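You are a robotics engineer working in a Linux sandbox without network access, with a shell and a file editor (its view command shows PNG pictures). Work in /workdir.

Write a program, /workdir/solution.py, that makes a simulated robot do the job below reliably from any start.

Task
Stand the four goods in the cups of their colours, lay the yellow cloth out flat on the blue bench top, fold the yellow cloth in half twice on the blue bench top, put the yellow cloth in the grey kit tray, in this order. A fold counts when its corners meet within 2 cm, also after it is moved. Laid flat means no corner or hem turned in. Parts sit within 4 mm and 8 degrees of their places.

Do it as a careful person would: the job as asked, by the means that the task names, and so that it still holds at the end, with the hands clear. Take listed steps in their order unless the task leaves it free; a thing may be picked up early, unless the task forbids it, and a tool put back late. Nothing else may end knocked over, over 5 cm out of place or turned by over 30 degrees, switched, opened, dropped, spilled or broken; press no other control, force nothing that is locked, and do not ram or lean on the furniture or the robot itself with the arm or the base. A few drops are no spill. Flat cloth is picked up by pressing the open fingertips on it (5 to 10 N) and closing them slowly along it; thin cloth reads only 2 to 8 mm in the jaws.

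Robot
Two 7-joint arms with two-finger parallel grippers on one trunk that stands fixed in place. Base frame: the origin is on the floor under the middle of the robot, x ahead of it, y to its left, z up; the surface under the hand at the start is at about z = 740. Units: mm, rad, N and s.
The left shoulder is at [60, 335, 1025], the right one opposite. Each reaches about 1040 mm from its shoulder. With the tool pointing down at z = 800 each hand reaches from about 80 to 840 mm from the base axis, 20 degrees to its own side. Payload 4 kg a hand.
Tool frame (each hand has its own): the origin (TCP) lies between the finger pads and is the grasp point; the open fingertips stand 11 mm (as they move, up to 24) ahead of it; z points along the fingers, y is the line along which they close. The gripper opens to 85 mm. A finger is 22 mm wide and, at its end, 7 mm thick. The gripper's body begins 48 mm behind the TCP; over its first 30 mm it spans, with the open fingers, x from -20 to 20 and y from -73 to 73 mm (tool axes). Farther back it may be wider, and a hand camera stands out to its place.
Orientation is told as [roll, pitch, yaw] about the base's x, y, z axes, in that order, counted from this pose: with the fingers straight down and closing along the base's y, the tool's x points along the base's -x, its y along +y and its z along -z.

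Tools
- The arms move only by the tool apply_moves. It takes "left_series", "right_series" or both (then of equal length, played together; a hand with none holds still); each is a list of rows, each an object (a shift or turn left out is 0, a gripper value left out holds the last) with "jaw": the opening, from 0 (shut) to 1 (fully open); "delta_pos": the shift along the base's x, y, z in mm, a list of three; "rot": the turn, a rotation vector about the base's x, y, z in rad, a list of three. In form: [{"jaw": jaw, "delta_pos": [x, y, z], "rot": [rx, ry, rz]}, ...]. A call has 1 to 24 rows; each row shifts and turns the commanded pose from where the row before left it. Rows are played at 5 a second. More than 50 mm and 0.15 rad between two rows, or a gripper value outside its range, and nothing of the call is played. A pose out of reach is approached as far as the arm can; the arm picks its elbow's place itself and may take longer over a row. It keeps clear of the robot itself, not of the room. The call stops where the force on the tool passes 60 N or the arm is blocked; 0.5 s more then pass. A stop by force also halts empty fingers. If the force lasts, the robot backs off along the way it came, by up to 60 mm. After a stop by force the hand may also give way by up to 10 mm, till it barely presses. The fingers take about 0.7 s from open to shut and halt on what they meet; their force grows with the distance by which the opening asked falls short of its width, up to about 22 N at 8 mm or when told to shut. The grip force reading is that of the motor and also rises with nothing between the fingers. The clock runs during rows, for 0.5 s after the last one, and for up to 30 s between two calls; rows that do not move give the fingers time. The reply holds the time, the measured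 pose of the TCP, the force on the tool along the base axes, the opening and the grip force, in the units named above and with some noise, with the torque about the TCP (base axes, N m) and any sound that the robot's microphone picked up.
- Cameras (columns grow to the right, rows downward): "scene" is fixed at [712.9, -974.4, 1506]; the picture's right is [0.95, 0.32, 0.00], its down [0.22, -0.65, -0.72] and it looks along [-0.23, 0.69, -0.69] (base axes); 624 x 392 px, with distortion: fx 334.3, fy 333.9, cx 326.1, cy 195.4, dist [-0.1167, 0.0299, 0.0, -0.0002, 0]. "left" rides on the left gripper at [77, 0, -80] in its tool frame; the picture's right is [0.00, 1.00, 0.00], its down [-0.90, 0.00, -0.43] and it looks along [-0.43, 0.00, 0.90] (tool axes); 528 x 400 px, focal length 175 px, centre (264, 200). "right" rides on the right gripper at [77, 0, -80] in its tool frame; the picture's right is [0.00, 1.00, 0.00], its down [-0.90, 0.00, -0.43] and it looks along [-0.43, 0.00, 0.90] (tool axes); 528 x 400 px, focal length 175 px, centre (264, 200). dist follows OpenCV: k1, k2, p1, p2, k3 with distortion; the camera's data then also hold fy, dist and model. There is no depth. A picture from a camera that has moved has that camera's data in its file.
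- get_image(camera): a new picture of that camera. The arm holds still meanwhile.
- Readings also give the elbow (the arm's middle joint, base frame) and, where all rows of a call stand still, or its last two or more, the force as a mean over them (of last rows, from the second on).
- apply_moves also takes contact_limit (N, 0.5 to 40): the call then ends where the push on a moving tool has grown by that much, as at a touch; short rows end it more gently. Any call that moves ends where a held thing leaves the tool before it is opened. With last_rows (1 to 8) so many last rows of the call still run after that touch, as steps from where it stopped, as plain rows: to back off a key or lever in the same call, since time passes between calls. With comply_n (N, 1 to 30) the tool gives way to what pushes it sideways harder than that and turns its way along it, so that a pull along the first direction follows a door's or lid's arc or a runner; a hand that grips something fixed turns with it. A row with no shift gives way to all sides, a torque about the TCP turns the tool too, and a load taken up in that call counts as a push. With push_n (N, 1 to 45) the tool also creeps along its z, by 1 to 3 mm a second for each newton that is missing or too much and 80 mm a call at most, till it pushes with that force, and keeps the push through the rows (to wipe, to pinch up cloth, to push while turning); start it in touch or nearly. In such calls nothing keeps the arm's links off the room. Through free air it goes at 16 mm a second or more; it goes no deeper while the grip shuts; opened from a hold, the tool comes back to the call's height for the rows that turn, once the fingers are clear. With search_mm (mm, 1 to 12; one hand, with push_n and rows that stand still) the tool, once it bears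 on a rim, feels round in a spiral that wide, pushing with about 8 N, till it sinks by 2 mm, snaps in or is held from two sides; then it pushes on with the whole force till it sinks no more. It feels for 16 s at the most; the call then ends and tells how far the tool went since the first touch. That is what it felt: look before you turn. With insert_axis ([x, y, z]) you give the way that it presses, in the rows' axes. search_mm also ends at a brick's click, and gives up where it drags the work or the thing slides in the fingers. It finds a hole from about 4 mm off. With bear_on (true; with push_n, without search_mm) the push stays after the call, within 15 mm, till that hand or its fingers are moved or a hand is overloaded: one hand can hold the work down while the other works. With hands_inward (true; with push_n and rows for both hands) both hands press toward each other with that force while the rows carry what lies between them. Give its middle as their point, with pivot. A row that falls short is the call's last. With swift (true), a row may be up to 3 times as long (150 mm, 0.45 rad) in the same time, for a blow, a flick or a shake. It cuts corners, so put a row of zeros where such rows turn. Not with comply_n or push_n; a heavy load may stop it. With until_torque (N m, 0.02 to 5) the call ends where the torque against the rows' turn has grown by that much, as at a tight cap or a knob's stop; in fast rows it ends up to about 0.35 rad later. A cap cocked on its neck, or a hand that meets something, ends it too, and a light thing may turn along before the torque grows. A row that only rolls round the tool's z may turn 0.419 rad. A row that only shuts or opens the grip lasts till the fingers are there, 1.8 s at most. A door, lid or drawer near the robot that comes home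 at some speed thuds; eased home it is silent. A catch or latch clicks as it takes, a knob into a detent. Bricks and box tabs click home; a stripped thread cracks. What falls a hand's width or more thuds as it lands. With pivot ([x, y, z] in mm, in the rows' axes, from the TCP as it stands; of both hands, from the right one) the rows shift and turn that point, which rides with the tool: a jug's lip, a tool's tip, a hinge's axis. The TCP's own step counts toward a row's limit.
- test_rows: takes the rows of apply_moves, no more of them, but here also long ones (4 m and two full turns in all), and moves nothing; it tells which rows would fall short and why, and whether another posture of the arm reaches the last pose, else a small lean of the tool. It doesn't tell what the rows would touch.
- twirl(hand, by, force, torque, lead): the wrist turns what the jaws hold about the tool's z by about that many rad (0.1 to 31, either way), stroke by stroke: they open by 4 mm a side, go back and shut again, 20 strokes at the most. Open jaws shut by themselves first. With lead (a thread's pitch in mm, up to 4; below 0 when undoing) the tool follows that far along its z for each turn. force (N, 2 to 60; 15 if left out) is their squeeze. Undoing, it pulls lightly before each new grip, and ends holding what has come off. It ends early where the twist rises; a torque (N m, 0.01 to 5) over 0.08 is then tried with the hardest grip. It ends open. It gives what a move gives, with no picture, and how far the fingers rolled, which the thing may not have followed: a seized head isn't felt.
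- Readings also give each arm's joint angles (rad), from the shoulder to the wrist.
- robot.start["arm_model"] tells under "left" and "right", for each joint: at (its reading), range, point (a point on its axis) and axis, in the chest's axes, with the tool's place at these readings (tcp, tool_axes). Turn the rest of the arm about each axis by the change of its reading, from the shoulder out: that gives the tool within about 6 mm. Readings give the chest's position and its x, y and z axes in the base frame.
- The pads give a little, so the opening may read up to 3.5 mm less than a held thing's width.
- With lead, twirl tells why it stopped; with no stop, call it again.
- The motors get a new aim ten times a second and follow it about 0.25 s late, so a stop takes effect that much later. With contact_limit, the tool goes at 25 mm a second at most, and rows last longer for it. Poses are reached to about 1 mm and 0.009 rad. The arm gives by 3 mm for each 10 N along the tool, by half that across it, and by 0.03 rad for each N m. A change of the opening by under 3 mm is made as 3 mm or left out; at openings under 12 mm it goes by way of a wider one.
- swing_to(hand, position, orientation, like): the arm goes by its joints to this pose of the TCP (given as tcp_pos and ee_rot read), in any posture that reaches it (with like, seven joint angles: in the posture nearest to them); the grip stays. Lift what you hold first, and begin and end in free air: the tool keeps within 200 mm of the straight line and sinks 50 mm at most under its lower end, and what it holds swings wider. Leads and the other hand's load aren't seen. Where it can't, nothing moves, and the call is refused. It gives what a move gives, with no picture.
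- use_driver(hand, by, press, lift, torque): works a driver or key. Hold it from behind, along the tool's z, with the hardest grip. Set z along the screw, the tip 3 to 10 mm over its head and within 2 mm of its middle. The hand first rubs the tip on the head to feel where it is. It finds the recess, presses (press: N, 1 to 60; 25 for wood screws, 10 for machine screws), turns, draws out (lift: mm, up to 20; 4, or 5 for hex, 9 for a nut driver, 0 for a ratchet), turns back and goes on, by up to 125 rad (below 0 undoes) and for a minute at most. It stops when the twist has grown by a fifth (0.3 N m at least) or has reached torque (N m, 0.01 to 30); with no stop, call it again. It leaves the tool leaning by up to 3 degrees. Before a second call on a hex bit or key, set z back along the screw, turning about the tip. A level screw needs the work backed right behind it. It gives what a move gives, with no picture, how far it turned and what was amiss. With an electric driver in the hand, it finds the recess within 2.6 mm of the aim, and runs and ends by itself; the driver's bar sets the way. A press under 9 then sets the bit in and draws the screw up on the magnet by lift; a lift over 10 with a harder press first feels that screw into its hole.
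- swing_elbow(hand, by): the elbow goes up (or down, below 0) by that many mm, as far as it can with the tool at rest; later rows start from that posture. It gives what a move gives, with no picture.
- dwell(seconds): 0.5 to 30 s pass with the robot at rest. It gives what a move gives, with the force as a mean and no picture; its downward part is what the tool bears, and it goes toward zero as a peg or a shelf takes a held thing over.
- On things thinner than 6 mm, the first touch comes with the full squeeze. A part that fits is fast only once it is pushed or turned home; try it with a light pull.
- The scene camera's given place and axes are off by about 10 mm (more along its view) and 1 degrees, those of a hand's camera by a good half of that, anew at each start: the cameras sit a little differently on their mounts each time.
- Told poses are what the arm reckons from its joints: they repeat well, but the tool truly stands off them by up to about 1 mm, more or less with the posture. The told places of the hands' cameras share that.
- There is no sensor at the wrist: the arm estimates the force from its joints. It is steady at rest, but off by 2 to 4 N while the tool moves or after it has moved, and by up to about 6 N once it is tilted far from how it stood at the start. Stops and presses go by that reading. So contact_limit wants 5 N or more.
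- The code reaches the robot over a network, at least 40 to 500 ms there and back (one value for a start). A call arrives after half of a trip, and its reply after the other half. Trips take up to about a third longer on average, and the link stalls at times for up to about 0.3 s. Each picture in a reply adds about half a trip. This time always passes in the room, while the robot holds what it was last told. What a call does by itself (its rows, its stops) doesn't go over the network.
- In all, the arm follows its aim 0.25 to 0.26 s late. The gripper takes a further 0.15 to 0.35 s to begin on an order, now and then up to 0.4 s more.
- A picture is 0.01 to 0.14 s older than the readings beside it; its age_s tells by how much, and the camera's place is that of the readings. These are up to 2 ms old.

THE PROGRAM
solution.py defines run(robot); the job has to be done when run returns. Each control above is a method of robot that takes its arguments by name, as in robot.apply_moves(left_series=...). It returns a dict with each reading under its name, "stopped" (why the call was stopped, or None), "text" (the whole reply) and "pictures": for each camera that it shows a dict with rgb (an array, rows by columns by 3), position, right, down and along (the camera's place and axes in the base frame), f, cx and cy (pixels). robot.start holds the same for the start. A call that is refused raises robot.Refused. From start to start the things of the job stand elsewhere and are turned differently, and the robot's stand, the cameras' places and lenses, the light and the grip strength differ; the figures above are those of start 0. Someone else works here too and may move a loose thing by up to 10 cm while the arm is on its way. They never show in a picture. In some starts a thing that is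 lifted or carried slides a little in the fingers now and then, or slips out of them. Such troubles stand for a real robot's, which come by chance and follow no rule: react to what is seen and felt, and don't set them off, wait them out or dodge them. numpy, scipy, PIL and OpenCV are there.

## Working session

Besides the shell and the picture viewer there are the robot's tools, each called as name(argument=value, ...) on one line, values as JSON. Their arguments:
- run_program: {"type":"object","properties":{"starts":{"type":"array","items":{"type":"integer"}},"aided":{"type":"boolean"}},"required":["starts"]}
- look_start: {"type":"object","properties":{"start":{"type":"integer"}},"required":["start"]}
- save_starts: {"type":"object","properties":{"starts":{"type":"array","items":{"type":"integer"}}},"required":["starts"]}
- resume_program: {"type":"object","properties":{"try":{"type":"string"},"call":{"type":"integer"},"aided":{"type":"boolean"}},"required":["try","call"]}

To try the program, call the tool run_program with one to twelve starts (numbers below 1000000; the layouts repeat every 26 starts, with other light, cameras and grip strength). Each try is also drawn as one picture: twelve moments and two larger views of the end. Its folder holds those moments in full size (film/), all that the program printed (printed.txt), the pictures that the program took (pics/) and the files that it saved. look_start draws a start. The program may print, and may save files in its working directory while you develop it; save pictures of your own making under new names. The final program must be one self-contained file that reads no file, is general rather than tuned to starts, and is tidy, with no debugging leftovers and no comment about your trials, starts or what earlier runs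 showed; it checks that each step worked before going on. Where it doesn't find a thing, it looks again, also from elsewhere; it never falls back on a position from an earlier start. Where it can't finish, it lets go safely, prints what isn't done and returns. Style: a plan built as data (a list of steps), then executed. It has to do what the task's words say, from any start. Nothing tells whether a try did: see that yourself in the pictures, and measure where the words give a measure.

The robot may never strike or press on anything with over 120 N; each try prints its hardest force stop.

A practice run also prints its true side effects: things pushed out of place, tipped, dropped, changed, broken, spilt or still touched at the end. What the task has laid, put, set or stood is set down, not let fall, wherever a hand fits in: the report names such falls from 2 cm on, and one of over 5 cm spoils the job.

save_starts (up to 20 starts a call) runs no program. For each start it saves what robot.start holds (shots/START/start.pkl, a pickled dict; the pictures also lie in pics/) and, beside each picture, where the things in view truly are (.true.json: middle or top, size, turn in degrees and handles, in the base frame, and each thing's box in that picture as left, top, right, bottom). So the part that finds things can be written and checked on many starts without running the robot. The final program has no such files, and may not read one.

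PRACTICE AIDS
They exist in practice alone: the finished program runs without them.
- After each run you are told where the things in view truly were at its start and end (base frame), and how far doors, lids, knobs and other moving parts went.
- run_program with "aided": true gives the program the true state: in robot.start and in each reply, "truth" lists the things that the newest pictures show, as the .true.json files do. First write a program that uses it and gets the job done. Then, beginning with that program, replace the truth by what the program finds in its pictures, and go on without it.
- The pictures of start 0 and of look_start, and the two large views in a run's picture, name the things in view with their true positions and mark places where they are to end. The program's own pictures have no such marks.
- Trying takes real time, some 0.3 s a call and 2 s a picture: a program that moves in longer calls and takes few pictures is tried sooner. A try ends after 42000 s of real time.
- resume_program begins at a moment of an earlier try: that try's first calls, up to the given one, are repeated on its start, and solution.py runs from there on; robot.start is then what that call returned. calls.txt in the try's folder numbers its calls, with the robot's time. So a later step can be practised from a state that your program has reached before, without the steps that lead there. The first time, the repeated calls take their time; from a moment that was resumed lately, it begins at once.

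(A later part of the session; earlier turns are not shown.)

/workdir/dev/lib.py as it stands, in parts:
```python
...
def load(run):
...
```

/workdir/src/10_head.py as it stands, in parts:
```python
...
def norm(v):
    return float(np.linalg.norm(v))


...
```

```bash
cd /workdir; cat src/10_head.py src/20_arms.py src/30_views.py
```

```text
"""Stand four goods in their cups, spread a cloth, fold it twice and lay it in the tray.

Lengths are in mm and angles in rad, in the robot's base frame unless said otherwise.
The job is the list PLAN at the end of this file; run() works through it.
"""
import contextlib
import itertools
from collections import namedtuple
from functools import cached_property

import cv2
import numpy as np
from scipy.ndimage import map_coordinates
from scipy.optimize import least_squares
from scipy.spatial.transform import Rotation

HANDS = ("left", "right")
SIDE = {"left": 1.0, "right": -1.0}
UP = np.array([0.0, 0.0, 1.0])
BENCH_Z = 740.0


class Trouble(Exception):
    """A step cannot go on as planned."""


def note(*words):
    """Tell how the job is going."""
    print(*words)


def norm(v):
    return float(np.linalg.norm(v))


def unit(v):
    v = np.asarray(v, float)
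    return v / max(norm(v), 1e-9)


def wrap(angle):
    return (angle + np.pi) % (2 * np.pi) - np.pi


def heading(v):
    return float(np.arctan2(v[1], v[0]))


def along(angle):
    return np.array([np.cos(angle), np.sin(angle)])


def across(v):
    """A level vector turned a quarter turn to the left."""
    return np.array([-v[1], v[0]])


def at(xy, z):
    """Level coordinates (one point or many) raised to a height."""
    xy = np.asarray(xy, float)[..., :2]
    return np.concatenate([xy, np.broadcast_to(np.asarray(z, float)[..., None], xy.shape[:-1] + (1,))], -1)


def turn(rotvec):
    return Rotation.from_rotvec(rotvec).as_matrix()
# ---------------------------------------------------------------- arms

FINGERS_DOWN = np.diag([-1.0, 1.0, -1.0])
JAW_MAX = 85.0
UPPER_ARM, FOREARM, WRIST_TO_TCP = 421.0, 314.0, 309.5
SHOULDER = {hand: np.array([60.0, 335.0 * SIDE[hand], 1025.0]) for hand in HANDS}

Pose = namedtuple("Pose", "pos rot jaw", defaults=(None, None, None))


def fingertip(opening):
    """How far the fingertips stand ahead of the TCP; they swing forward as they shut."""
    return np.sqrt(57.5 ** 2 - (opening / 2 - 5.5) ** 2) - 33.0


def tool(yaw, pitch=0.0, lean=(0.0, 0.0)):
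    """Tool axes: pitched about the closing line, turned by yaw, then leant so that the fingers
    point toward the level vector lean, by its length."""
    return turn([lean[1], -lean[0], 0.0]) @ turn(UP * yaw) @ turn([0.0, pitch, 0.0]) @ FINGERS_DOWN


def yaw_of(rot):
    return heading(rot[:, 1]) - np.pi / 2


def wrist_roll(hand, pos, rot):
    """Roughly the last joint's angle at a pose, and the bend of the wrist, with the elbow up."""
    wrist = pos - WRIST_TO_TCP * rot[:, 2] - SHOULDER[hand]
    span = min(norm(wrist), UPPER_ARM + FOREARM - 1.0)
    out = unit(wrist)
    ahead = (span ** 2 + UPPER_ARM ** 2 - FOREARM ** 2) / (2 * span)
    elbow = ahead * out + np.sqrt(max(UPPER_ARM ** 2 - ahead ** 2, 0.0)) * unit(UP - out * out[2])
    forearm = unit(span * out - elbow)
    hinge = unit(np.cross(forearm, rot[:, 2]))
    roll = np.arctan2(-SIDE[hand] * hinge @ rot[:, 0], -hinge @ rot[:, 1])
    return float(roll), float(np.arccos(np.clip(forearm @ rot[:, 2], -1, 1)))


def ease(hand, pos, rot):
    """How far a pose lies inside the arm's comfortable range, in mm (below 0: outside it)."""
    span = norm(pos - WRIST_TO_TCP * rot[:, 2] - SHOULDER[hand])
    roll, bend = wrist_roll(hand, pos, rot)
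    return min(722.0 - span, span - 275.0, 200 * (1.92 - bend), 200 * (bend - 0.3), 200 * (2.95 - abs(roll)))


def drawn_in(hand, pose):
    """The pose moved level toward the shoulder as far as the arm's length requires."""
    wrist = pose.pos - WRIST_TO_TCP * pose.rot[:, 2] - SHOULDER[hand]
    excess = norm(wrist[:2]) - np.sqrt(max(728.0 ** 2 - wrist[2] ** 2, 0.0))
    return pose._replace(pos=pose.pos - max(excess, 0.0) * unit(at(wrist, 0.0)))


class Arms:
    """Moves the hands along straight legs between absolute poses and keeps the latest readings."""

    def __init__(self, robot):
        self.robot = robot
        self.state = robot.start

    def pos(self, hand):
        return np.array(self.state[hand + "_tcp_pos"], float)

    def rot(self, hand):
        return Rotation.from_euler("xyz", self.state[hand + "_ee_rot"]).as_matrix() @ FINGERS_DOWN

    def opening(self, hand):
        return float(self.state[hand + "_gripper_width"])

    def force(self, hand):
        return np.array(self.state.get(hand + "_mean force", self.state[hand + "_contact_force"]), float)

    def call(self, control, **arguments):
        try:
            self.state = getattr(self.robot, control)(**arguments)
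        except self.robot.Refused as refusal:
            raise Trouble(f"{control} was refused: {refusal}") from refusal
        return self.state

    @staticmethod
    def _turns(hand, start, goal, joint):
        """Split a change of orientation into a roll about the tool's axis, taken the way round that
        the last joint allows from its present angle, and a tilt."""
        tilt = np.cross(start.rot[:, 2], goal.rot[:, 2])
        tilt = unit(tilt) * np.arctan2(norm(tilt), start.rot[:, 2] @ goal.rot[:, 2])
        rest = start.rot.T @ turn(-tilt) @ goal.rot
        roll = np.arctan2(rest[1, 0], rest[0, 0])
        if abs(roll) > 0.7:
            change = wrist_roll(hand, goal.pos, goal.rot)[0] - joint
            roll += 2 * np.pi * np.round((SIDE[hand] * change - roll) / (2 * np.pi))
        return roll, tilt

    def trace(self, legs):
        """The poses, row by row, of legs given as dicts: hand -> Pose, 'step' (mm a row), 'rows' (at least)."""
        hands = [hand for hand in HANDS if any(hand in leg for leg in legs)]
        path = {hand: [Pose(self.pos(hand), self.rot(hand))] for hand in hands}
        joints = {hand: self.state[hand + "_joint angles"][6] for hand in hands}
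        for leg in legs:
            count, changes = leg.get("rows", 1), {}
            for hand in hands:
                start, goal = path[hand][-1], leg.get(hand, Pose())
                goal = Pose(start.pos if goal.pos is None else np.asarray(goal.pos, float),
                            start.rot if goal.rot is None else goal.rot, goal.jaw)
                roll, tilt = self._turns(hand, start, goal, joints[hand])
                joints[hand] += SIDE[hand] * roll
                changes[hand] = start, goal, roll, tilt
                count = max(count, int(np.ceil(norm(goal.pos - start.pos) / leg.get("step", 48.0))),
                            int(np.ceil(np.hypot(roll, norm(tilt)) / 0.145)))
            for count in itertools.count(count):
                rows = {hand: [drawn_in(hand, Pose(start.pos + share * (goal.pos - start.pos),
                                                   turn(share * tilt) @ start.rot @ turn(UP * share * roll), goal.jaw))
                               for share in np.arange(1, count + 1) / count]
                        for hand, (start, goal, roll, tilt) in changes.items()}
                if all(norm(a.pos - b.pos) < 49.5 for h in hands for a, b in zip(path[h][-1:] + rows[h], rows[h])):
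                    break
            for hand in hands:
                path[hand] += rows[hand]
        return path

    def move(self, *legs, **options):
        """Play the legs. Returns why the robot stopped or fell short, or None."""
        series = {}
        for hand, poses in self.trace(legs).items():
            rows = series[hand + "_series"] = []
            for before, after in zip(poses, poses[1:]):
                rows.append({"delta_pos": (after.pos - before.pos).tolist(),
                             "rot": Rotation.from_matrix(after.rot @ before.rot.T).as_rotvec().tolist()})
                if after.jaw is not None:
                    rows[-1]["jaw"] = float(np.clip(after.jaw / JAW_MAX, 0.0, 1.0))
        total = len(next(iter(series.values())))
        size = int(np.ceil(total / np.ceil(total / 24)))
        for first in range(0, total, size):
            reply = self.call("apply_moves", **{k: v[first:first + size] for k, v in series.items()}, **options)
            short = [key for key in reply if "out of reach" in key]
            if reply["stopped"] or short:
                return reply["stopped"] or short[0]
        return None
# ---------------------------------------------------------------- pictures

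BENCH_COLOUR = np.array([88.0, 116.0, 142.0])
# Hue (degrees), half width of the hue band, least saturation.
HUES = {"red": (1, 12, 0.42), "orange": (24, 10, 0.45), "yellow": (52, 16, 0.3), "teal": (180, 15, 0.5),
        "blue": (210, 12, 0.24), "purple": (263, 24, 0.38)}


def sample(image, pixels):
    """Bilinear values of a picture or mask at (column, row) positions."""
    where = [pixels[..., 1], pixels[..., 0]]
    if image.ndim == 3:
        return np.stack([sample(image[..., k], pixels) for k in range(image.shape[2])], -1)
    return map_coordinates(image, where, order=1, mode="nearest", output=np.float32)


def disc(radius):
    return cv2.getStructuringElement(cv2.MORPH_ELLIPSE, (2 * radius + 1, 2 * radius + 1))


class Camera:
    """A hand's camera: its told mount, its colour balance and the correction found by calibration
    (shift and turn in its own axes, and the relative error of the focal length)."""

    def __init__(self, picture, tcp):
        self.mount = np.array([picture[k] for k in ("right", "down", "along")]) @ (picture["position"] - tcp)
        self.fix = np.zeros(7)
        self.gain = np.ones(3, np.float32)

    def balance(self, picture):
        """Scale the colours so that the bench top gets its usual blue."""
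        hsv = cv2.cvtColor(picture["rgb"].astype(np.float32) / 255, cv2.COLOR_RGB2HSV)
        bluish = (np.abs(hsv[..., 0] - 210) < 18) & (hsv[..., 1] > 0.17) & (hsv[..., 2] > 0.25)
        if bluish.sum() > 2000:
            bluish &= hsv[..., 1] > 0.75 * np.percentile(hsv[..., 1][bluish], 90)
            self.gain = (BENCH_COLOUR / np.median(picture["rgb"][bluish], 0)).astype(np.float32)


class View:
    """One picture of a hand's camera with the pose it was taken from."""

    def __init__(self, hand, camera, picture, tcp):
        self.hand, self.camera, self.tcp = hand, camera, np.array(tcp, float)
        self.told_axes = np.array([picture[k] for k in ("right", "down", "along")], float)
        self.told_focal, self.centre = picture["f"], np.array([picture["cx"], picture["cy"]], float)
        rgb = picture["rgb"]
        if np.any(picture.get("dist", 0)):
            lens = np.array([[picture["f"], 0, picture["cx"]], [0, picture["fy"], picture["cy"]], [0, 0, 1]])
            square = lens.copy()
            square[1, 1] = picture["f"]
            rgb = cv2.undistort(rgb, lens, np.asarray(picture["dist"], float), None, square)
        self.rgb = rgb.astype(np.float32) * camera.gain / 255
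        self.size = np.array(rgb.shape[1::-1])
        self._masks = {}

    def frame(self, fix=None):
        fix = self.camera.fix if fix is None else fix
        return (self.tcp + (self.camera.mount + fix[:3]) @ self.told_axes,
                turn(-fix[3:6]) @ self.told_axes, self.told_focal * (1 + fix[6]))

    @property
    def eye(self):
        return self.frame()[0]

    def project(self, points, fix=None):
        eye, axes, focal = self.frame(fix)
        local = (points - eye) @ axes.T
        return local[..., :2] / np.maximum(local[..., 2:], 1.0) * focal + self.centre

    def on_level(self, pixels, z, fix=None):
        """Where the rays through pixels meet the level z."""
        eye, axes, focal = self.frame(fix)
        rays = at((np.asarray(pixels, float) - self.centre) / focal, 1.0) @ axes
        return eye[:2] + rays[..., :2] * ((z - eye[2]) / np.minimum(rays[..., 2], -0.02))[..., None]

    def inside(self, pixels, border=2):
        return np.all((pixels >= border) & (pixels <= self.size - 1 - border), -1)

    @cached_property
    def hsv(self):
        return cv2.cvtColor(cv2.GaussianBlur(self.rgb, (0, 0), 0.7), cv2.COLOR_RGB2HSV)

    def mask(self, colour):
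        if colour not in self._masks:
            hue, width, least = HUES[colour]
            h, s, v = cv2.split(self.hsv)
            self._masks[colour] = ((np.abs((h - hue + 180) % 360 - 180) < width) & (s > least)
                                   & (v > (0.2 if colour == "blue" else 0.12))).astype(np.uint8)
        return self._masks[colour]

    @cached_property
    def backdrop(self):
        """Mask of greys that are neither as dark as the fingers nor as light as a label."""
        _, s, v = cv2.split(self.hsv)
        return ((s < 0.3) & (v > 0.14) & (v < 0.5)).astype(np.uint8)

    def fill(self, points, grow=0):
        """Mask of the convex hull of points in space."""
        image = np.zeros(self.size[::-1], np.uint8)
        pixels = np.clip(self.project(points.reshape(-1, 3)), -4000, 4000)
        cv2.fillConvexPoly(image, cv2.convexHull(np.round(pixels * 8).astype(np.int32)), 1, shift=3)
        return cv2.dilate(image, disc(grow)) if grow else image

    def outline(self, mask):
        """Points on the border of a mask, moved to where the colour is half way between both sides,
        and their outward normals."""
        contours = cv2.findContours(mask, cv2.RETR_EXTERNAL, cv2.CHAIN_APPROX_NONE)[0]
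        points = np.concatenate([c[:, 0] for c in contours if len(c) > 8] + [np.zeros((0, 2))]).astype(float)
        points = points[self.inside(points, 5)]
        soft = cv2.GaussianBlur(mask.astype(np.float32), (0, 0), 1.5)
        normals = -np.stack([sample(cv2.Sobel(soft, cv2.CV_32F, *k), points) for k in ((1, 0), (0, 1))], 1)
        normals /= np.linalg.norm(normals, axis=1, keepdims=True) + 1e-6
        steps = np.linspace(-2.5, 3.5, 13)
        colours = sample(self.rgb, points[:, None] + steps[:, None] * normals[:, None])
        colours -= colours.mean(2, keepdims=True)
        contrast = colours[:, :2].mean(1) - colours[:, -2:].mean(1)
        share = np.einsum("nsk,nk->ns", colours - colours[:, -2:].mean(1, keepdims=True), contrast)
        share = np.clip(share / ((contrast ** 2).sum(1, keepdims=True) + 1e-6), 0, 1)
        return points + normals * (steps[0] - 0.25 + 0.5 * share.sum(1))[:, None], normals


def circle(count):
    angles = np.arange(count) * 2 * np.pi / count
    return np.stack([np.cos(angles), np.sin(angles)], 1)
```

```bash
cd /workdir; cat src/40_scene.py src/50_job.py src/90_plan.py
```

```text
# ---------------------------------------------------------------- bench, tray and calibration

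TRAY_HALF = np.array([143.0, 108.0])     # along and across the tray
TRAY_FLOOR_Z, TRAY_RIM_Z, CUP_RIM_Z = BENCH_Z + 4, BENCH_Z + 30, BENCH_Z + 24
CUP_ROW, CLOTH_BAY = 106.0, -36.0        # along the tray, from its middle
# Place across the tray and radius of the middle of the rim.
CUPS = {"purple": (-81.1, 16.7), "red": (-24.1, 23.7), "orange": (28.9, 14.7), "teal": (78.9, 19.75)}


class Tray(namedtuple("Tray", "x y yaw")):
    def point(self, ahead, left):
        return np.array([self.x, self.y]) + ahead * along(self.yaw) + left * across(along(self.yaw))

    def local(self, points):
        return (np.asarray(points)[..., :2] - [self.x, self.y]) @ np.array([along(self.yaw), across(along(self.yaw))]).T

    def distance(self, points):
        """Level distance to the tray's outer wall, below 0 inside it."""
        over = np.abs(self.local(points)) - TRAY_HALF
        return np.linalg.norm(np.maximum(over, 0), axis=-1) + np.minimum(over.max(-1), 0)

    def cup(self, colour):
        return self.point(CUP_ROW, CUPS[colour][0])


class Bench(namedtuple("Bench", "near far right left")):
    def margins(self, points):
        """Distances to the four edges, above 0 on the bench."""
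        x, y = np.asarray(points)[..., 0], np.asarray(points)[..., 1]
        return np.stack([x - self.near, self.far - x, y - self.right, self.left - y], -1)


def spot_cups(view):
    """Search a whole picture for the row of cups. Returns the rough tray and the pixel of each cup seen."""
    cell, half = 2.0, 230
    origin = view.eye[:2] - cell * half
    grid = origin + cell * np.stack(np.meshgrid(*[np.arange(2 * half)] * 2), -1)
    pixels = view.project(at(grid, CUP_RIM_Z)).astype(np.float32)
    peaks = {}
    for colour, (_, radius) in CUPS.items():
        top = cv2.remap(view.mask(colour) * view.hsv[..., 2] ** 2, pixels, None, cv2.INTER_LINEAR)
        distance = cell * np.hypot(*np.mgrid[-15:16, -15:16])
        rim, hole = np.exp(-0.5 * ((distance - radius) / 2.0) ** 2), distance < 0.6 * radius
        match = cv2.filter2D(top, -1, (rim / rim.sum() - 0.7 * hole / hole.sum()).astype(np.float32))
        rows, columns = np.nonzero((match == cv2.dilate(match, disc(6))) & (match > 0.015))
        order = np.argsort(-match[rows, columns])[:5]
        peaks[colour] = [(grid[r, c], match[r, c]) for r, c in zip(rows[order], columns[order])]
    best, best_score = None, 0.0
    for first, second in itertools.combinations(CUPS, 2):
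        for (a, _), (b, _) in itertools.product(peaks[first], peaks[second]):
            step = (b - a) / (CUPS[second][0] - CUPS[first][0])
            if abs(norm(step) - 1) > 0.13:
                continue
            seen = {colour: (place, match) for colour in CUPS for place, match in peaks[colour]
                    if norm(a + step * (CUPS[colour][0] - CUPS[first][0]) - place) < 7}
            score = sum(np.sqrt(match) for _, match in seen.values())
            if len(seen) >= 3 and score > best_score:
                ahead = -across(unit(step))
                middle = a - step * CUPS[first][0] - CUP_ROW * ahead
                best_score = score
                best = Tray(*middle, heading(ahead)), {c: view.project(at(p, CUP_RIM_Z)) for c, (p, _) in seen.items()}
    return best


def rim_points(view, tray, reach, hidden=0):
    """Pixels on the bright rims of the cups within reach of where they are expected, as (colour, pixels)."""
    steps = np.linspace(-reach, reach, 41)
    found = []
    for colour, (_, radius) in CUPS.items():
        pixels = view.project(at(tray.cup(colour) + circle(48)[:, None] * (radius + steps)[:, None], CUP_RIM_Z))
        bright = sample(view.rgb.max(2), pixels)
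        coloured = sample(view.mask(colour) & (hidden == 0), pixels) > 0.5
        points = []
        for ray, values, ours in zip(pixels, bright, coloured):
            peak = np.argmax(values * ours)
            dim = np.flatnonzero(values < 0.75 * values[peak])
            if ours[peak] and values[peak] > 0.3 and view.inside(ray).all() and len(dim) and dim[0] < peak < dim[-1]:
                span = slice(dim[dim < peak][-1], dim[dim > peak][0])
                points.append(np.average(ray[span], 0, np.maximum(values[span] - 0.75 * values[peak], 0)))
        if len(points) >= 8:
            found.append((colour, np.array(points)))
    return found


def rim_errors(view, tray, rims, fix=None):
    errors = [np.linalg.norm(view.on_level(pixels, CUP_RIM_Z, fix) - tray.cup(colour), axis=1) - CUPS[colour][1]
              for colour, pixels in rims]
    return np.concatenate(errors + [np.zeros(0)])


def refit_tray(view, tray, hidden=0):
    """The tray as a calibrated picture shows it near the given place, or None if its cups are not there.
    The mask hidden covers what stands in front of the cups."""
    fitted = tray
    for reach in (7.0, 4.5):
        rims = rim_points(view, fitted, reach, hidden)
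        prior = np.array(fitted)
        fitted = Tray(*least_squares(lambda p: np.r_[rim_errors(view, Tray(*p), rims), (p - prior) * [0.1, 0.1, 20]], prior,
                                     loss="cauchy", f_scale=0.4, x_scale=[1, 1, 0.01], max_nfev=15).x)
    # A short piece of rim is too little for a new fit, but can confirm the old one.
    for candidate, tolerance, least in ((fitted, 0.9, 22), (tray, 1.6, 12)):
        good = np.abs(rim_errors(view, candidate, rims)) < tolerance
        if good.sum() >= least and good.mean() > 0.6:
            return candidate
    return None


def match_tray(view, tray):
    """Search a picture for the outline of the tray, which has been shifted from the given place."""
    cell, half = 3.0, 125
    offsets = cell * np.stack(np.meshgrid(*[np.arange(-half, half + 1)] * 2), -1)
    pixels = view.project(at(offsets + tray[:2], TRAY_RIM_Z - 4)).astype(np.float32)
    blue, grey = (cv2.remap(mask.astype(np.float32), pixels, None, cv2.INTER_LINEAR)
                  for mask in (view.mask("blue"), view.backdrop))
    best = (0.0, tray)
    for yaw in tray.yaw + np.arange(-0.8, 0.81, 0.025):
        distance = Tray(0.0, 0.0, yaw).distance(offsets[55:-55, 55:-55])
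        outside, inside = (distance > 0) & (distance < 18), (distance < 0) & (distance > -18)
        band = (outside / outside.sum() - inside / inside.sum()).astype(np.float32)
        score = cv2.filter2D(blue - 0.5 * grey, -1, band, borderType=cv2.BORDER_CONSTANT)[75:-75, 75:-75]
        peak = np.unravel_index(score.argmax(), score.shape)
        best = max(best, (score.max(), Tray(*(tray[:2] + offsets[75:-75, 75:-75][peak]), yaw)))
    return best[1] if best[0] > 0.35 else None


def bench_edge_points(view):
    """Pixels on the outer edges of the blue top."""
    blue = cv2.morphologyEx(view.mask("blue"), cv2.MORPH_OPEN, disc(2))
    count, labels, stats, _ = cv2.connectedComponentsWithStats(blue)
    large = np.flatnonzero(stats[1:, cv2.CC_STAT_AREA] > 1500) + 1
    if not len(large):
        return np.zeros((0, 2))
    blue = np.isin(labels, large).astype(np.uint8)
    hull = np.zeros_like(blue)
    cv2.fillConvexPoly(hull, cv2.convexHull(cv2.findNonZero(blue)), 1)
    points, normals = view.outline(blue)
    beyond = points + 4 * normals
    keep = (sample(hull, beyond) < 0.1) & (sample(view.hsv[..., 2], beyond) > 0.27)
    keep &= sample(view.hsv[..., 1], beyond) < 0.4
    return points[keep][::3]


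def rough_bench(views):
    points = np.concatenate([view.on_level(bench_edge_points(view), BENCH_Z) for view in views])
    if len(points) < 30:
        raise Trouble("the bench top was not found")
    low, high = np.percentile(points, [2, 98], axis=0)
    return Bench(low[0], high[0], low[1], high[1])


def calibrate(views, cameras):
    """Fit both cameras' corrections, the bench and the tray to pictures from several poses."""
    bench = rough_bench(views)
    edges = [bench_edge_points(view) for view in views]
    spotted = [spot_cups(view) if view.hand == "right" else None for view in views]
    if not any(spotted):
        raise Trouble("the cups were not found")
    tray = [found[0] for found in spotted if found][-1]
    # Pictures from before a shift of the tray say nothing about its present place.
    spotted = [found if found and norm(found[0].cup("red") - tray.cup("red")) < 30 else None for found in spotted]
    spread = np.array([8, 8, 15, 0.015, 0.015, 0.015, 0.004])
    params = np.r_[cameras["left"].fix, cameras["right"].fix, bench, tray]

    def errors(p, rims):
        fixes, tray = {"left": p[:7], "right": p[7:14]}, Tray(*p[18:])
        parts = [p[:7] / spread, p[7:14] / spread]
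        for view, edge, side, found, rim in zip(views, edges, sides, spotted, rims):
            fix = fixes[view.hand]
            points = view.on_level(edge, BENCH_Z, fix)
            pixel = np.linalg.norm(at(points, BENCH_Z) - view.tcp, axis=1) / 130 + 0.6
            parts.append(0.5 * Bench(*p[14:18]).margins(points)[np.arange(len(edge)), side] / pixel)
            if rim is not None:
                parts.append(rim_errors(view, tray, rim, fix))
            elif found:
                parts += [view.on_level(pixel, CUP_RIM_Z, fix) - tray.cup(c) for c, pixel in found[1].items()]
        return np.concatenate(parts)

    for scale, reach in ((6.0, None), (1.5, None), (0.5, 6.0), (0.3, 4.5)):
        sides = [np.abs(bench.margins(view.on_level(edge, BENCH_Z))).argmin(1) for view, edge in zip(views, edges)]
        rims = [rim_points(view, tray, reach) if reach and found else None for view, found in zip(views, spotted)]
        fit = least_squares(errors, params, args=(rims,), loss="cauchy", f_scale=scale, max_nfev=12,
                            x_scale=np.r_[spread, spread, [5] * 6, 0.02])
        params = fit.x
        cameras["left"].fix, cameras["right"].fix = params[:7], params[7:14]
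        bench, tray = Bench(*params[14:18]), Tray(*params[18:])
    return bench, tray, float(np.mean(np.abs(fit.fun) < 1.0))
# ---------------------------------------------------------------- what the robot knows, and looking around

def hand_boxes(opening):
    """The hand as boxes in tool axes: their middles and half sizes."""
    tip, half = fingertip(opening), opening / 2
    spans = [((-20, 20), (-max(half + 31, 58), max(half + 31, 58)), (-78, -48)),    # body
             ((-42, 42), (-62, 62), (-105, -78)),
             ((-62, 46), (-46, 46), (-330, -105)),                                # wrist
             ((35, 108), (-16, 16), (-112, -62)),                                 # camera
             ((35, 95), (-48, 48), (-180, -120))]
    for s in (-1, 1):
        spans += [((-11, 11), sorted((s * half, s * (half + 9))), (tip - 22, tip)),
                  ((-13, 13), sorted((s * half, s * (half + 17))), (tip - 42, tip - 22)),
                  ((-20, 20), sorted((s * half, s * (half + 31))), (-48, tip - 42))]
    spans = np.array(spans, float)
    return spans.mean(2), (spans[..., 1] - spans[..., 0]) / 2


def hand_corners(pose):
    middles, halves = hand_boxes(pose.jaw)
    signs = np.array(list(itertools.product((-1, 1), repeat=3)))
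    return pose.pos + (middles[:, None] + halves[:, None] * signs).reshape(-1, 3) @ pose.rot.T


def hand_gap(pose, points, boxes=slice(None)):
    """The least distance from the hand to any of the points."""
    if not len(points):
        return 99.0
    middles, halves = hand_boxes(pose.jaw)
    over = np.abs(((points - pose.pos) @ pose.rot)[:, None] - middles[boxes]) - halves[boxes]
    return float((np.linalg.norm(np.maximum(over, 0), axis=2) + np.minimum(over.max(2), 0)).min())


TRAVEL_Z = BENCH_Z + 135  # fingertips at this height pass over every good


def above(pose, z=TRAVEL_Z):
    """The pose raised until the lowest part of the hand is at z."""
    return pose._replace(pos=pose.pos + UP * (z - hand_corners(pose)[:, 2].min()))


class Job:
    """The robot together with all that it has found out."""

    def __init__(self, robot):
        self.robot, self.arms = robot, Arms(robot)
        self.cameras, self.views = {}, []
        for hand in HANDS:
            picture = robot.start["pictures"][hand]
            self.cameras[hand] = Camera(picture, self.arms.pos(hand))
            self.cameras[hand].balance(picture)
            self.views.append(View(hand, self.cameras[hand], picture, self.arms.pos(hand)))
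        self.bench = self.tray = None
        self.goods, self.seated, self.lost = {}, set(), set()
        self.heap = np.zeros((0, 3))

    def look(self, hand):
        picture = self.robot.get_image(camera=hand)["pictures"][hand]
        self.views = self.views[-15:] + [View(hand, self.cameras[hand], picture, self.arms.pos(hand))]
        return self.views[-1]

    def pose(self, hand):
        return Pose(self.arms.pos(hand), self.arms.rot(hand), self.arms.opening(hand))

    def go(self, *legs, **options):
        """Move, and treat any stop as trouble."""
        stopped = self.arms.move(*legs, **options)
        if stopped:
            raise Trouble(stopped)

    def rise(self, hand):
        """A leg straight up to where the hand passes over all goods, if it is not there yet."""
        here = self.pose(hand)
        return {hand: Pose(at(here.pos, max(here.pos[2], above(here).pos[2])))}

    def travel(self, hand, goal):
        """Legs that take the empty hand over everything to a pose above the goods."""
        start = self.rise(hand)[hand].pos
        path = self.arms.trace([{hand: Pose(start)}, {hand: goal}])[hand]
        lowest = min(hand_corners(pose._replace(jaw=goal.jaw))[:, 2].min() for pose in path if pose.pos[2] > start[2] - 1 or pose.jaw is not None)
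        extra = UP * max(0.0, TRAVEL_Z - 5 - lowest)
        return [{hand: Pose(start + extra)}, {hand: goal._replace(pos=goal.pos + extra)}, {hand: goal}]

    def look_from(self, hand, pose):
        self.go(*self.travel(hand, pose), {})
        return self.look(hand)

    def wall_gap(self, pose):
        """The least distance from the hand to the walls behind and left of the bench."""
        return float(self.bench.margins(hand_corners(pose))[:, [1, 3]].min())

    def obstacles(self, without=None):
        """Points on the tray and on the goods."""
        ahead, left = (np.linspace(-half, half, int(half / 4)) for half in TRAY_HALF)
        rim = [self.tray.point(u, v) for u in ahead for v in left[[0, -1]]]
        rim += [self.tray.point(u, v) for u in (ahead[0], CUP_ROW - 35, ahead[-1]) for v in left]
        cups = [self.tray.cup(colour) + (radius + 2) * circle(16) for colour, (_, radius) in CUPS.items()]
        goods = [placing.cloud() for colour, placing in self.goods.items() if colour != without]
        return np.concatenate([at(rim, TRAY_RIM_Z), at(np.concatenate(cups), CUP_RIM_Z)] + goods)

    def resting(self, hand):
        """A pose high up at the hand's own side, out of the other hand's way."""
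        y = min(self.bench.left - 190, 340.0) if hand == "left" else -400.0
        return Pose(np.array([400.0, y, 1080.0]), tool(SIDE[hand] * 1.2), JAW_MAX)


def viewpoint(hand, xy, z, yaw, pitch=0.0):
    """A pose from which the hand's camera has xy well in view, drawn in until the arm reaches it."""
    rot = tool(yaw, pitch)
    pos = at(xy, z) + at(along(yaw), 0.0) * (77 - (z + 80 - BENCH_Z) * np.tan(0.36 - pitch))
    for _ in range(60):
        if ease(hand, pos, rot) > 0:
            break
        outward = unit(at(pos - SHOULDER[hand], 0.0))
        pos = pos + 10 * outward * (1 if norm((pos - SHOULDER[hand])[:2]) < 450 else -1)
    return Pose(pos, rot, JAW_MAX)


def facing(hand, xy, twist):
    """The yaw that points away from the hand's shoulder toward xy, twisted the way that its wrist turns."""
    return heading(xy - SHOULDER[hand][:2]) + SIDE[hand] * twist


def bench_tour(job, height=1020.0):
    """Pictures from above that together cover the bench."""
    bench = job.bench
    for hand, y in (("right", bench.right + 250), ("right", bench.right + 500), ("left", bench.left - 280)):
        for x in (bench.near + 180, bench.far - 150):
            xy = np.array([x, y])
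            other = HANDS[hand == "left"]
            job.go({hand: Pose(at(job.arms.pos(hand), max(job.arms.pos(hand)[2], TRAVEL_Z + 40)))},
                   {hand: viewpoint(hand, xy, height, facing(hand, xy, 0.5)), other: job.resting(other)}, {})
            yield job.look(hand)


def trace_heap(views, bench):
    """Points that are yellow in every picture that shows them."""
    grid = np.stack(np.meshgrid(np.arange(bench.near, bench.far, 12.0), np.arange(bench.right, bench.left, 12.0),
                                BENCH_Z + np.array([8.0, 30, 50, 70])), -1).reshape(-1, 3)
    yellow, bare = np.zeros(len(grid)), np.zeros(len(grid))
    for view in views:
        pixels = view.project(grid)
        yellow += view.inside(pixels) * sample(view.mask("yellow"), pixels)
        bare += view.inside(pixels) * sample(view.mask("blue"), pixels)
    return grid[(yellow > 1.5) & (bare < 0.5)]


def get_bearings(job):
    """Look at the cups and the bench's edges from several poses, and calibrate both cameras on them."""
    job.bench = rough_bench(job.views)
    found = next(filter(None, map(spot_cups, itertools.chain(job.views[-1:], bench_tour(job)))), None)
    if not found:
        raise Trouble("the tray's cups were not found")
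    job.tray = found[0]
    for _ in range(3):
        cups = job.tray.point(CUP_ROW, 0)
        end = np.array([(job.bench.near + job.bench.far) / 2 - 60, job.bench.left - 230])
        views = []
        for z, twist, pitch in ((1000, 0.25, 0.0), (880, 0.25, 0.25), (880, 1.6, 0.1), (880, 3.1, 0.1)):
            left = Pose(at([np.clip(end[0], 420, 600), min(end[1], 330)], z + 15), tool(twist + 0.4 * (twist < 3), 0.0), JAW_MAX)
            job.go({"right": viewpoint("right", cups, z, facing("right", cups, twist), pitch), "left": left}, {})
            views += [job.look(hand) for hand in HANDS]
        job.bench, job.tray, agreement = calibrate(views, job.cameras)
        if agreement > 0.85:
            job.heap = trace_heap(views, job.bench)
            return
    raise Trouble("the cameras could not be calibrated")
# ---------------------------------------------------------------- the plan

PLAN = [
    ("find the bench and the tray", get_bearings),
    ("stand the four goods in their cups", stand_goods),
]


def run(robot):
    job = Job(robot)
    for index, (title, step) in enumerate(PLAN):
        try:
            step(job)
        except Trouble as trouble:
            note(f"Stopped: {trouble}.")
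            note("Not done: " + "; ".join(title for title, _ in PLAN[index:]))
            return
        note(f"Done: {title}.")
```

```bash
cd /workdir; cat src/60_goods.py src/64_goods_move.py
```

```text
# ---------------------------------------------------------------- keeping track of the tray and the goods

CARRIER = "right"


def in_cup(job, colour):
    return standing(GOODS[colour], job.tray.cup(colour), TRAY_FLOOR_Z)


def set_tray(job, tray):
    """Note where the tray is, along with the goods that stand in it."""
    job.tray = tray
    job.goods.update({colour: in_cup(job, colour) for colour in job.seated})


def see_tray(job, view, held=None):
    """Update the tray's place from a picture. Returns whether the cups were where they were expected."""
    placings = [in_cup(job, colour) for colour in job.seated] + ([held] if held else [])
    hidden = sum(silhouette(view, p._replace(foot=p.foot + UP * max(CUP_RIM_Z - p.foot[2], 0))) for p in placings)
    tray = refit_tray(view, job.tray, hidden)
    debug("tray", tray, job.tray)
    if tray:
        set_tray(job, tray)
    return bool(tray)


def find_tray(job):
    """Look at the tray from above and follow it if it has been shifted."""
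    for z, twist in ((1000.0, 0.3), (930.0, 1.5), (1060.0, 0.9), (950.0, 2.8), (900.0, 0.3)):
        middle = job.tray.point(CUP_ROW / 2, 0)
        view = job.look_from(CARRIER, viewpoint(CARRIER, middle, z, facing(CARRIER, middle, twist), 0.1))
        if see_tray(job, view):
            return
        set_tray(job, match_tray(view, job.tray) or job.tray)
        if see_tray(job, view):
            return
    raise Trouble("the tray was not found again")


def sight_of(job, view, colour):
    return Sight(view, GOODS[colour], job.bench, job.tray)


def shows_seated(job, view, colour):
    """Whether a picture from the side shows the good upright in its cup: by its body above the rim or,
    where little of that shows, by its colour filling the cup's mouth."""
    sight, cup = sight_of(job, view, colour), job.tray.cup(colour)
    if len(sight.pixels) >= 40:
        return sight.left_out(in_cup(job, colour), 2) < 0.1
    mouth = cup + CUPS[colour][1] * (0.25 * unit(view.eye[:2] - cup) + np.r_[0.15 * circle(6), 0.35 * circle(12)])
    return sample(view.mask(colour), view.project(at(mouth, CUP_RIM_Z))).mean() > 0.8


def examine(job, colour, place):
    """Look at a good from several sides to tell how it stands or lies."""
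    sights = []
    poses = [viewpoint(CARRIER, place, TRAVEL_Z + 15, facing(CARRIER, place, twist)) for twist in (0.2, 1.4, 2.6, 3.8, 4.9)]
    for pose in [pose for pose in poses if job.wall_gap(pose) > 15]:
        sights += filter(None, [sight_of(job, job.look_from(CARRIER, pose), colour)])
        placing = locate_good(sights) if len(sights) >= 3 else None
        if placing:
            debug("examined", placing.foot, placing.axis)
            floor = TRAY_FLOOR_Z if job.tray.distance(placing.foot) < 0 else BENCH_Z
            return standing(placing.good, placing.middle, floor) if placing.upright and placing.foot[2] < floor + 8 else placing
    return None


def find_goods(job, colours, views):
    """Note where these goods are: from the given pictures if they show them standing, else by searching
    the bench and examining what shows their colour."""
    job.lost |= set(colours)
    tours = itertools.chain(bench_tour(job), bench_tour(job, 900.0))
    patience = {colour: 2 for colour in colours}
    while views:
        for colour in job.lost & set(colours):
            sights = sorted(filter(None, (sight_of(job, view, colour) for view in views)), key=lambda s: -s.sure.sum())
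            placing = next(filter(None, (spot_standing(sight, job.tray) for sight in sights[:2])), None)
            if sights and not placing and patience[colour]:
                patience[colour] -= 1
                placing = examine(job, colour, sights[0].place())
            if placing:
                job.goods[colour] = placing
                job.lost.remove(colour)
        views = list(itertools.islice(tours, 1)) if job.lost & set(colours) else []


def check_cups(job):
    """Look at the row of cups from the side, note which goods stand in them, and find the others."""
    yaws = job.tray.yaw + np.array([-0.5, -0.15, 0.3, np.pi - 0.5, np.pi, np.pi + 0.5])
    poses = [Pose(at(job.tray.point(CUP_ROW, 0) - 70 * along(yaw), TRAVEL_Z + 20), tool(yaw), JAW_MAX) for yaw in yaws]
    seated = set()
    for pose in [pose for pose in poses if ease(CARRIER, pose.pos, pose.rot) > 0 and job.wall_gap(pose) > 15][:3]:
        view = job.look_from(CARRIER, pose)
        if not see_tray(job, view):
            find_tray(job)
        seated |= {colour for colour in GOODS if shows_seated(job, view, colour)}
        debug("check", seated)
        if job.seated <= seated:
            break
    job.seated = seated
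    job.lost -= seated
    set_tray(job, job.tray)
    find_goods(job, set(GOODS) - seated, job.views[-3:])
# ---------------------------------------------------------------- standing the goods in their cups

class Load:
    """A good in the fingers."""

    def __init__(self, job, placing):
        self.job, self.good, self.grip, self.gripped = job, placing.good, job.pose(CARRIER), placing
        self.slid = 0.0

    def at(self, pose=None):
        return self.gripped.carried(self.grip, pose or self.job.pose(CARRIER))

    @property
    def held(self):
        return self.job.arms.opening(CARRIER) > girth(self.good)

    def check(self):
        """See whether the good has slid down in the fingers, and raise the hand by as much. Returns the picture."""
        job, placing = self.job, self.at()
        view = job.look(CARRIER)
        sight = sight_of(job, view, self.good.colour)
        if not self.held:
            raise Trouble("it slipped out of the fingers")
        if sight and placing.foot[2] > BENCH_Z:
            slides = np.arange(0.0, min(placing.foot[2] - BENCH_Z, 60.0), 2.0)
            misfits = np.array([sight.misfit(placing._replace(foot=placing.foot - slide * UP)) for slide in slides])
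            slide = slides[np.argmin(misfits + 0.0015 * slides)]
            debug("slide", slide, misfits[0], misfits.min(), job.arms.opening(CARRIER))
            if slide > 6:
                self.gripped = placing._replace(foot=placing.foot - slide * UP).carried(job.pose(CARRIER), self.grip)
                self.slid += slide
                job.go({CARRIER: Pose(job.arms.pos(CARRIER) + slide * UP), "step": 13})
        return view

    def lower(self, floor):
        """Lower the good until it bears on something. Returns how far above the floor it then seems to be."""
        def gap():
            return self.at().cloud()[:, 2].min() - floor

        for _ in range(3):
            before = gap()
            touched = self.job.arms.move({CARRIER: Pose(self.job.arms.pos(CARRIER) - UP * (before + 6)), "step": 5},
                                         contact_limit=6.0)
            if not self.held:
                raise Trouble("it slipped out of the fingers")
            if gap() < 3 or not touched or before - gap() < 1.5:
                break
        return gap()


def take(job, transfer):
    """Close in on the good, checking its place on the way, and grip it. Returns None if it was not there."""
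    placing, pick = transfer.placing, transfer.pick
    good = placing.good
    stations = [above(pick), pick]
    if placing.upright and pick.rot[2, 0] > 0.1:
        # Pitched like this, the camera would look straight down on the good's head and miss its body.
        rot = tool(yaw_of(pick.rot))
        stations.insert(0, drawn_in(CARRIER, above(Pose(pick.pos + 25 * rot[:, 0], rot, pick.jaw))))
    view = job.look_from(CARRIER, stations[0])
    for index in range(len(stations)):
        view = job.look(CARRIER) if index else view
        seen = refit_good(sight_of(job, view, good.colour), placing)
        debug("seen", seen and seen.foot, bare_share(view, placing))
        if seen and norm(seen.middle - placing.middle) < 7 and seen.axis @ placing.axis > 0.99:
            if abs(unit(view.eye - placing.middle) @ placing.axis) < 0.96:
                stations = [station._replace(pos=station.pos + seen.middle - placing.middle) for station in stations]
                placing = seen
        elif seen or bare_share(view, placing) > 0.25:
            job.go(job.rise(CARRIER))
            find_goods(job, [good.colour], [view])
            return None
        goal = stations[min(index + 1, len(stations) - 1)]
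        if norm(goal.pos - job.arms.pos(CARRIER)) > 1.2:
            job.go({CARRIER: Pose(at(goal.pos, max(job.arms.pos(CARRIER)[2], goal.pos[2])), goal.rot)},
                   {CARRIER: goal, "step": 25}, {})
    job.go({CARRIER: Pose(jaw=2 * girth(good) + 6)}, {CARRIER: Pose(jaw=0.0), "rows": 3})
    here = job.pose(CARRIER)
    closing = here.rot[:, 1]
    load = Load(job, Placing(good, placing.foot - closing * (closing @ (placing.foot - here.pos)),
                             unit(placing.axis - closing * (closing @ placing.axis))))
    if not load.held:
        raise Trouble("the fingers missed it")
    return load


def carry(job, load, transfer):
    """Take the load to where its transfer nearly ends, checking it before it crosses the tray's wall.
    Returns the picture from there."""
    path = carry_path(job, load.at(), transfer)
    distances = np.array([job.tray.distance(load.at(pose).middle) for pose in path])
    wall = int(np.argmax(distances < girth(load.good) + 22))
    for part in filter(None, (path[:wall], path[wall:])):
        job.go(*({CARRIER: pose._replace(pos=pose.pos + load.slid * UP)} for pose in part), {})
        view = load.check()
    return view


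def put_down(job, load, transfer):
    """Carry the load to where the transfer ends and set it down there."""
    view = carry(job, load, transfer)
    if not transfer.into_cup:
        load.lower(BENCH_Z)
        return
    if not see_tray(job, view, load.at()):
        raise Trouble("the cups are not where they were")
    here = job.pose(CARRIER)
    rot = turn(np.cross(load.at().axis, UP)) @ here.rot
    shift = in_cup(job, load.good.colour).point(34.0) - load.at(Pose(here.pos, rot)).foot
    job.go({CARRIER: Pose(here.pos + at(shift, max(shift[2], 0.0)), rot), "step": 13}, {CARRIER: Pose(here.pos + shift), "step": 13}, {})
    gap = load.lower(TRAY_FLOOR_Z)
    debug("gap", gap, job.arms.force(CARRIER))
    if 7 < gap < 30:
        job.arms.move({CARRIER: Pose(), "rows": 3}, push_n=6.0, search_mm=5.0, insert_axis=[0.0, 0.0, -1.0])
        gap = load.at().foot[2] - TRAY_FLOOR_Z
        debug("searched", gap)
    if gap > 15:
        raise Trouble("it does not go into its cup")


def put_back(job, load):
    """Set a good that is still in the fingers down where it was taken."""
    here, grip = job.pose(CARRIER), load.grip
    high = max(here.pos[2] + 100, grip.pos[2] + load.slid + 150)
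    floor = load.gripped.cloud()[:, 2].min() + load.slid
    job.go({CARRIER: Pose(at(here.pos, high)), "step": 20}, {CARRIER: Pose(at(grip.pos, high), grip.rot), "step": 20},
           {CARRIER: Pose(grip.pos + (load.slid + 55) * UP), "step": 20})
    load.lower(floor)


def let_go(job, opening):
    """Open the fingers, gently at first, and lift the hand away."""
    job.go({CARRIER: Pose(jaw=min(job.arms.opening(CARRIER) + 12, opening)), "rows": 3}, {CARRIER: Pose(jaw=opening), "rows": 2})
    job.go({**job.rise(CARRIER), "step": 30})


def move_good(job, transfer):
    """Carry out a transfer; after a mishap, free the hand and look where things are."""
    good, load = transfer.placing.good, None
    try:
        load = take(job, transfer)
        if load:
            debug("held", load.at().foot, load.grip.jaw)
            put_down(job, load, transfer)
            job.goods[good.colour] = load.at()
            let_go(job, transfer.put.jaw)
            if transfer.into_cup:
                job.seated.add(good.colour)
            else:
                find_goods(job, [good.colour], [job.look(CARRIER)])
    except Trouble as trouble:
        note(f"The {good.name} needs another try: {trouble}.")
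        if load and load.held:
            with contextlib.suppress(Trouble):
                put_back(job, load)
        let_go(job, wide(good))
        check_cups(job)


def stand_goods(job):
    """Stand every good in its cup, shortest first where the others leave room for it."""
    job.go({"left": job.resting("left")})
    find_goods(job, list(GOODS), job.views[-8:])
    fruitless = 0
    for _ in range(14):
        transfers = []
        waiting = [colour for colour in GOODS if colour not in job.lost | job.seated]
        # A good that lies about may be in the others' way, so it comes first.
        for colour in sorted(waiting, key=lambda colour: job.goods[colour].upright):
            transfers.append(plan_transfer(job, job.goods[colour]))
            if transfers[-1].merit > -80:
                break
        transfer = max(transfers, key=lambda option: option.merit, default=None)
        if transfer and transfer.merit > -145:
            debug("plan", transfer.placing.good.colour, transfer.placing.foot, transfer.placing.axis, transfer.into_cup, transfer.merit, transfer.pick.pos, transfer.pick.rot[:, 2], yaw_of(transfer.pick.rot), yaw_of(transfer.put.rot))
            move_good(job, transfer)
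        else:
            check_cups(job)
            fruitless += 1
            if len(job.seated) == len(GOODS):
                return
            if fruitless > 2:
                break
    raise Trouble("not in its cup: " + ", ".join(GOODS[colour].name for colour in GOODS if colour not in job.seated))
```

```bash
cd /workdir; cat dev/lib.py dev/show.py dev/sum.sh dev/tile.py; ls runs; cat shots/0/*.true.json | head -c 100; ls shots/0 pics | head -20; python3 - <<'E'
import pickle,glob,numpy as np
for f in sorted(glob.glob('runs/004_*/log.pkl')):
    L=pickle.load(open(f,'rb'))
    print(f,len(L))
    for i,e in enumerate(L):
        r=e[1]
        for t in r.get('truth',[]) or []:
            if 'cloth' in t.get('name','') and 'own_corners' in t:
                c=np.array(t['own_corners']); 
                d=[np.linalg.norm(c[k]-c[(k+1)%4]) for k in range(4)]+[np.linalg.norm(c[0]-c[2]),np.linalg.norm(c[1]-c[3])]
                print(i,e[0],np.round(d))
    
E
```

```text
import glob,pickle,sys,time,os
os.environ.setdefault('OMP_NUM_THREADS','1'); os.environ.setdefault('OPENBLAS_NUM_THREADS','1')
exec(compile('\n\n'.join(open(f).read() for f in sorted(glob.glob('/workdir/src/*.py'))),'sol','exec'))
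def debug(*a): print("   ",*a)
np.set_printoptions(precision=2,suppress=True,linewidth=200)
def load(run):
    L=pickle.load(open(f'/workdir/runs/{run}/log.pkl','rb')); st=L[0][1]; cams={}; V=[]
    for h in HANDS:
        cams[h]=Camera(st['pictures'][h],np.array(st[h+'_tcp_pos'])); cams[h].balance(st['pictures'][h])
    for i,e in enumerate(L):
        r=e[1]
        if 'left_tcp_pos' in r: last=r
        for h in HANDS:
            if h in r.get('pictures',{}):
                v=View(h,cams[h],r['pictures'][h],last[h+'_tcp_pos']); v.i=i; v.state=last; v.truth=r.get('truth'); V.append(v)
    return L,cams,V
def thing(T,n,key='centre'):
    for t in T or []:
        if n in t['name'] and key in t: return t
def bgr(v): return np.clip(v.rgb[:,:,::-1]*255,0,255).astype('uint8').copy()
def tile(ims,cols,out='/workdir/view/a.png',sc=1):
    ims=[cv2.resize(i,None,fx=sc,fy=sc,interpolation=cv2.INTER_AREA if sc<1 else cv2.INTER_CUBIC) for i in ims]
    h=max(i.shape[0] for i in ims); w=max(i.shape[1] for i in ims)
    ims=[cv2.copyMakeBorder(i,0,h-i.shape[0],0,w-i.shape[1],0) for i in ims]
    while len(ims)%cols: ims.append(np.zeros_like(ims[0]))
    cv2.imwrite(out,np.vstack([np.hstack(ims[i:i+cols]) for i in range(0,len(ims),cols)]))
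# usage: show.py run cols scale i1 i2 ...  (call numbers of get_image)
import sys; sys.path.insert(0,'/workdir/dev'); from lib import *
ims=[]
cols,sc=int(sys.argv[1]),float(sys.argv[2])
for a in sys.argv[3:]:
    if '_' in a: L,cams,V=load(a); run=a; continue
    for v in V:
        if v.i==int(a):
            im=bgr(v); cv2.putText(im,f'{run} #{v.i} {v.hand}',(4,14),0,0.5,(255,255,255),1); ims.append(im)
tile(ims,cols,sc=sc)
#!/bin/bash
# usage: sum.sh NNN [pattern]
for d in $(ls -d /workdir/runs/$1_* | sort -V); do echo "=== $(basename $d)"; grep -E "${2:-^##|Error|heard|wall}" $d/dbg.txt | grep -v "Done: find" | cut -c1-${3:-170}; done
import sys,cv2,numpy as np,os
# usage: tile.py out cols scale files...
out,cols,sc=sys.argv[1],int(sys.argv[2]),float(sys.argv[3]); ims=[]
for f in sys.argv[4:]:
    im=cv2.imread(f); im=cv2.resize(im,None,fx=sc,fy=sc,interpolation=cv2.INTER_CUBIC if sc>1 else cv2.INTER_AREA)
    cv2.putText(im,'/'.join(f.split('/')[-3::2])[:-4],(4,14),0,0.45,(0,0,255),1); ims.append(im)
h=max(i.shape[0] for i in ims); w=max(i.shape[1] for i in ims)
ims=[cv2.copyMakeBorder(i,0,h-i.shape[0],0,w-i.shape[1],0) for i in ims]
while len(ims)%cols: ims.append(np.zeros_like(ims[0]))
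cv2.imwrite(out,np.vstack([np.hstack(ims[i:i+cols]) for i in range(0,len(ims),cols)]))
003_start0
004_start0
004_start15
004_start2
004_start6
005_start0
005_start1
005_start16
005_start18
005_start24
005_start25
005_start3
005_start6
006_start0
006_start1
006_start10
006_start2
006_start3
006_start6
007_start0
007_start1
007_start10
007_start2
007_start3
007_start4
007_start5
007_start6
008_start0
008_start1
008_start10
008_start2
008_start3
008_start7
008_start8
008_start9
009_start11
009_start12
009_start13
009_start14
009_start2
009_start3
009_start7
009_start8
pics:

shots/0:
pics
start.pkl
runs/004_start0/log.pkl 16
0 start [100.  92. 201. 175.  27. 226.]
1 apply_moves [100.  92. 201. 175.  27. 226.]
2 apply_moves [100.  92. 201. 175.  27. 226.]
3 get_image [100.  92. 201. 175.  27. 226.]
4 apply_moves [100.  92. 197. 172.  26. 220.]
5 get_image [100.  92. 197. 172.  26. 220.]
6 apply_moves [100.  94. 206. 184.  22. 224.]
7 apply_moves [100.  94. 206. 184.  22. 224.]
8 get_image [100.  94. 206. 184.  22. 224.]
9 get_image [100.  94. 206. 184.  22. 224.]
10 get_image [100.  94. 206. 184.  22. 224.]
11 apply_moves [100.  94. 206. 184.  22. 224.]
12 apply_moves [100.  94. 206. 184.  22. 224.]
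13 get_image [100.  94. 206. 184.  22. 224.]
14 get_image [100.  94. 206. 184.  22. 224.]
15 get_image [100.  94. 206. 184.  22. 224.]
runs/004_start15/log.pkl 16
0 start [ 81.  87. 195. 174.  27. 189.]
1 apply_moves [ 81.  87. 195. 175.  28. 190.]
2 apply_moves [ 81.  89. 188. 174.  26. 190.]
3 get_image [ 81.  89. 187. 173.  26. 190.]
4 apply_moves [ 81.  93. 184. 174.  25. 187.]
5 get_image [ 81.  93. 184. 174.  25. 187.]
6 apply_moves [ 99. 162. 119. 182.  87. 204.]
7 apply_moves [113. 215. 103. 223. 133. 277.]
8 get_image [116. 217. 103. 223. 132. 278.]
9 get_image [119. 217. 102. 224. 134. 278.]
10 get_image [118. 217. 101. 223. 133. 278.]
11 apply_moves [114. 216. 103. 225. 135. 278.]
12 apply_moves [134. 215.  82. 169.  88. 293.]
13 get_image [134. 214.  83. 169.  87. 293.]
14 get_image [134. 214.  83. 169.  87. 293.]
15 get_image [134. 214.  83. 168.  87. 292.]
runs/004_start2/log.pkl 16
0 start [101. 109. 185. 148.  48. 187.]
1 apply_moves [101. 112. 183. 147.  49. 186.]
2 apply_moves [101. 109. 174. 144.  53. 181.]
3 get_image [101. 108. 174. 144.  53. 181.]
4 apply_moves [101. 110. 168. 142.  51. 179.]
5 get_image [101. 110. 168. 142.  51. 179.]
6 apply_moves [107. 182. 103. 198. 115. 222.]
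7 apply_moves [100. 201.  80. 222. 158. 236.]
8 get_image [ 95. 199.  79. 219. 157. 234.]
9 get_image [ 98. 200.  78. 217. 158. 229.]
10 get_image [103. 200.  78. 215. 159. 224.]
11 apply_moves [ 94. 199.  78. 219. 160. 230.]
12 apply_moves [113. 169. 115. 235. 121. 257.]
13 get_image [113. 169. 115. 235. 121. 257.]
14 get_image [113. 169. 115. 235. 121. 257.]
15 get_image [113. 169. 115. 235. 121. 257.]
runs/004_start6/log.pkl 16
0 start [100.  86. 215. 161.  60. 216.]
1 apply_moves [100.  86. 215. 161.  60. 216.]
2 apply_moves [100.  95. 179. 159.  20. 216.]
3 get_image [100.  96. 181. 159.  22. 216.]
4 apply_moves [100.  91. 181. 162.  20. 212.]
5 get_image [100.  91. 181. 162.  20. 212.]
6 apply_moves [106. 159. 130. 186.  75. 234.]
7 apply_moves [ 78. 150. 122. 204.  88. 245.]
8 get_image [ 88. 155. 121. 200.  87. 244.]
9 get_image [ 76. 151. 118. 202.  92. 238.]
10 get_image [ 85. 154. 120. 201.  88. 242.]
11 apply_moves [ 77. 153. 121. 204.  93. 240.]
12 apply_moves [110. 156. 146. 225.  80. 279.]
13 get_image [110. 156. 146. 225.  80. 279.]
14 get_image [110. 156. 146. 225.  80. 279.]
15 get_image [110. 156. 146. 225.  80. 279.]cat: 'shots/0/*.true.json': No such file or directory
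```

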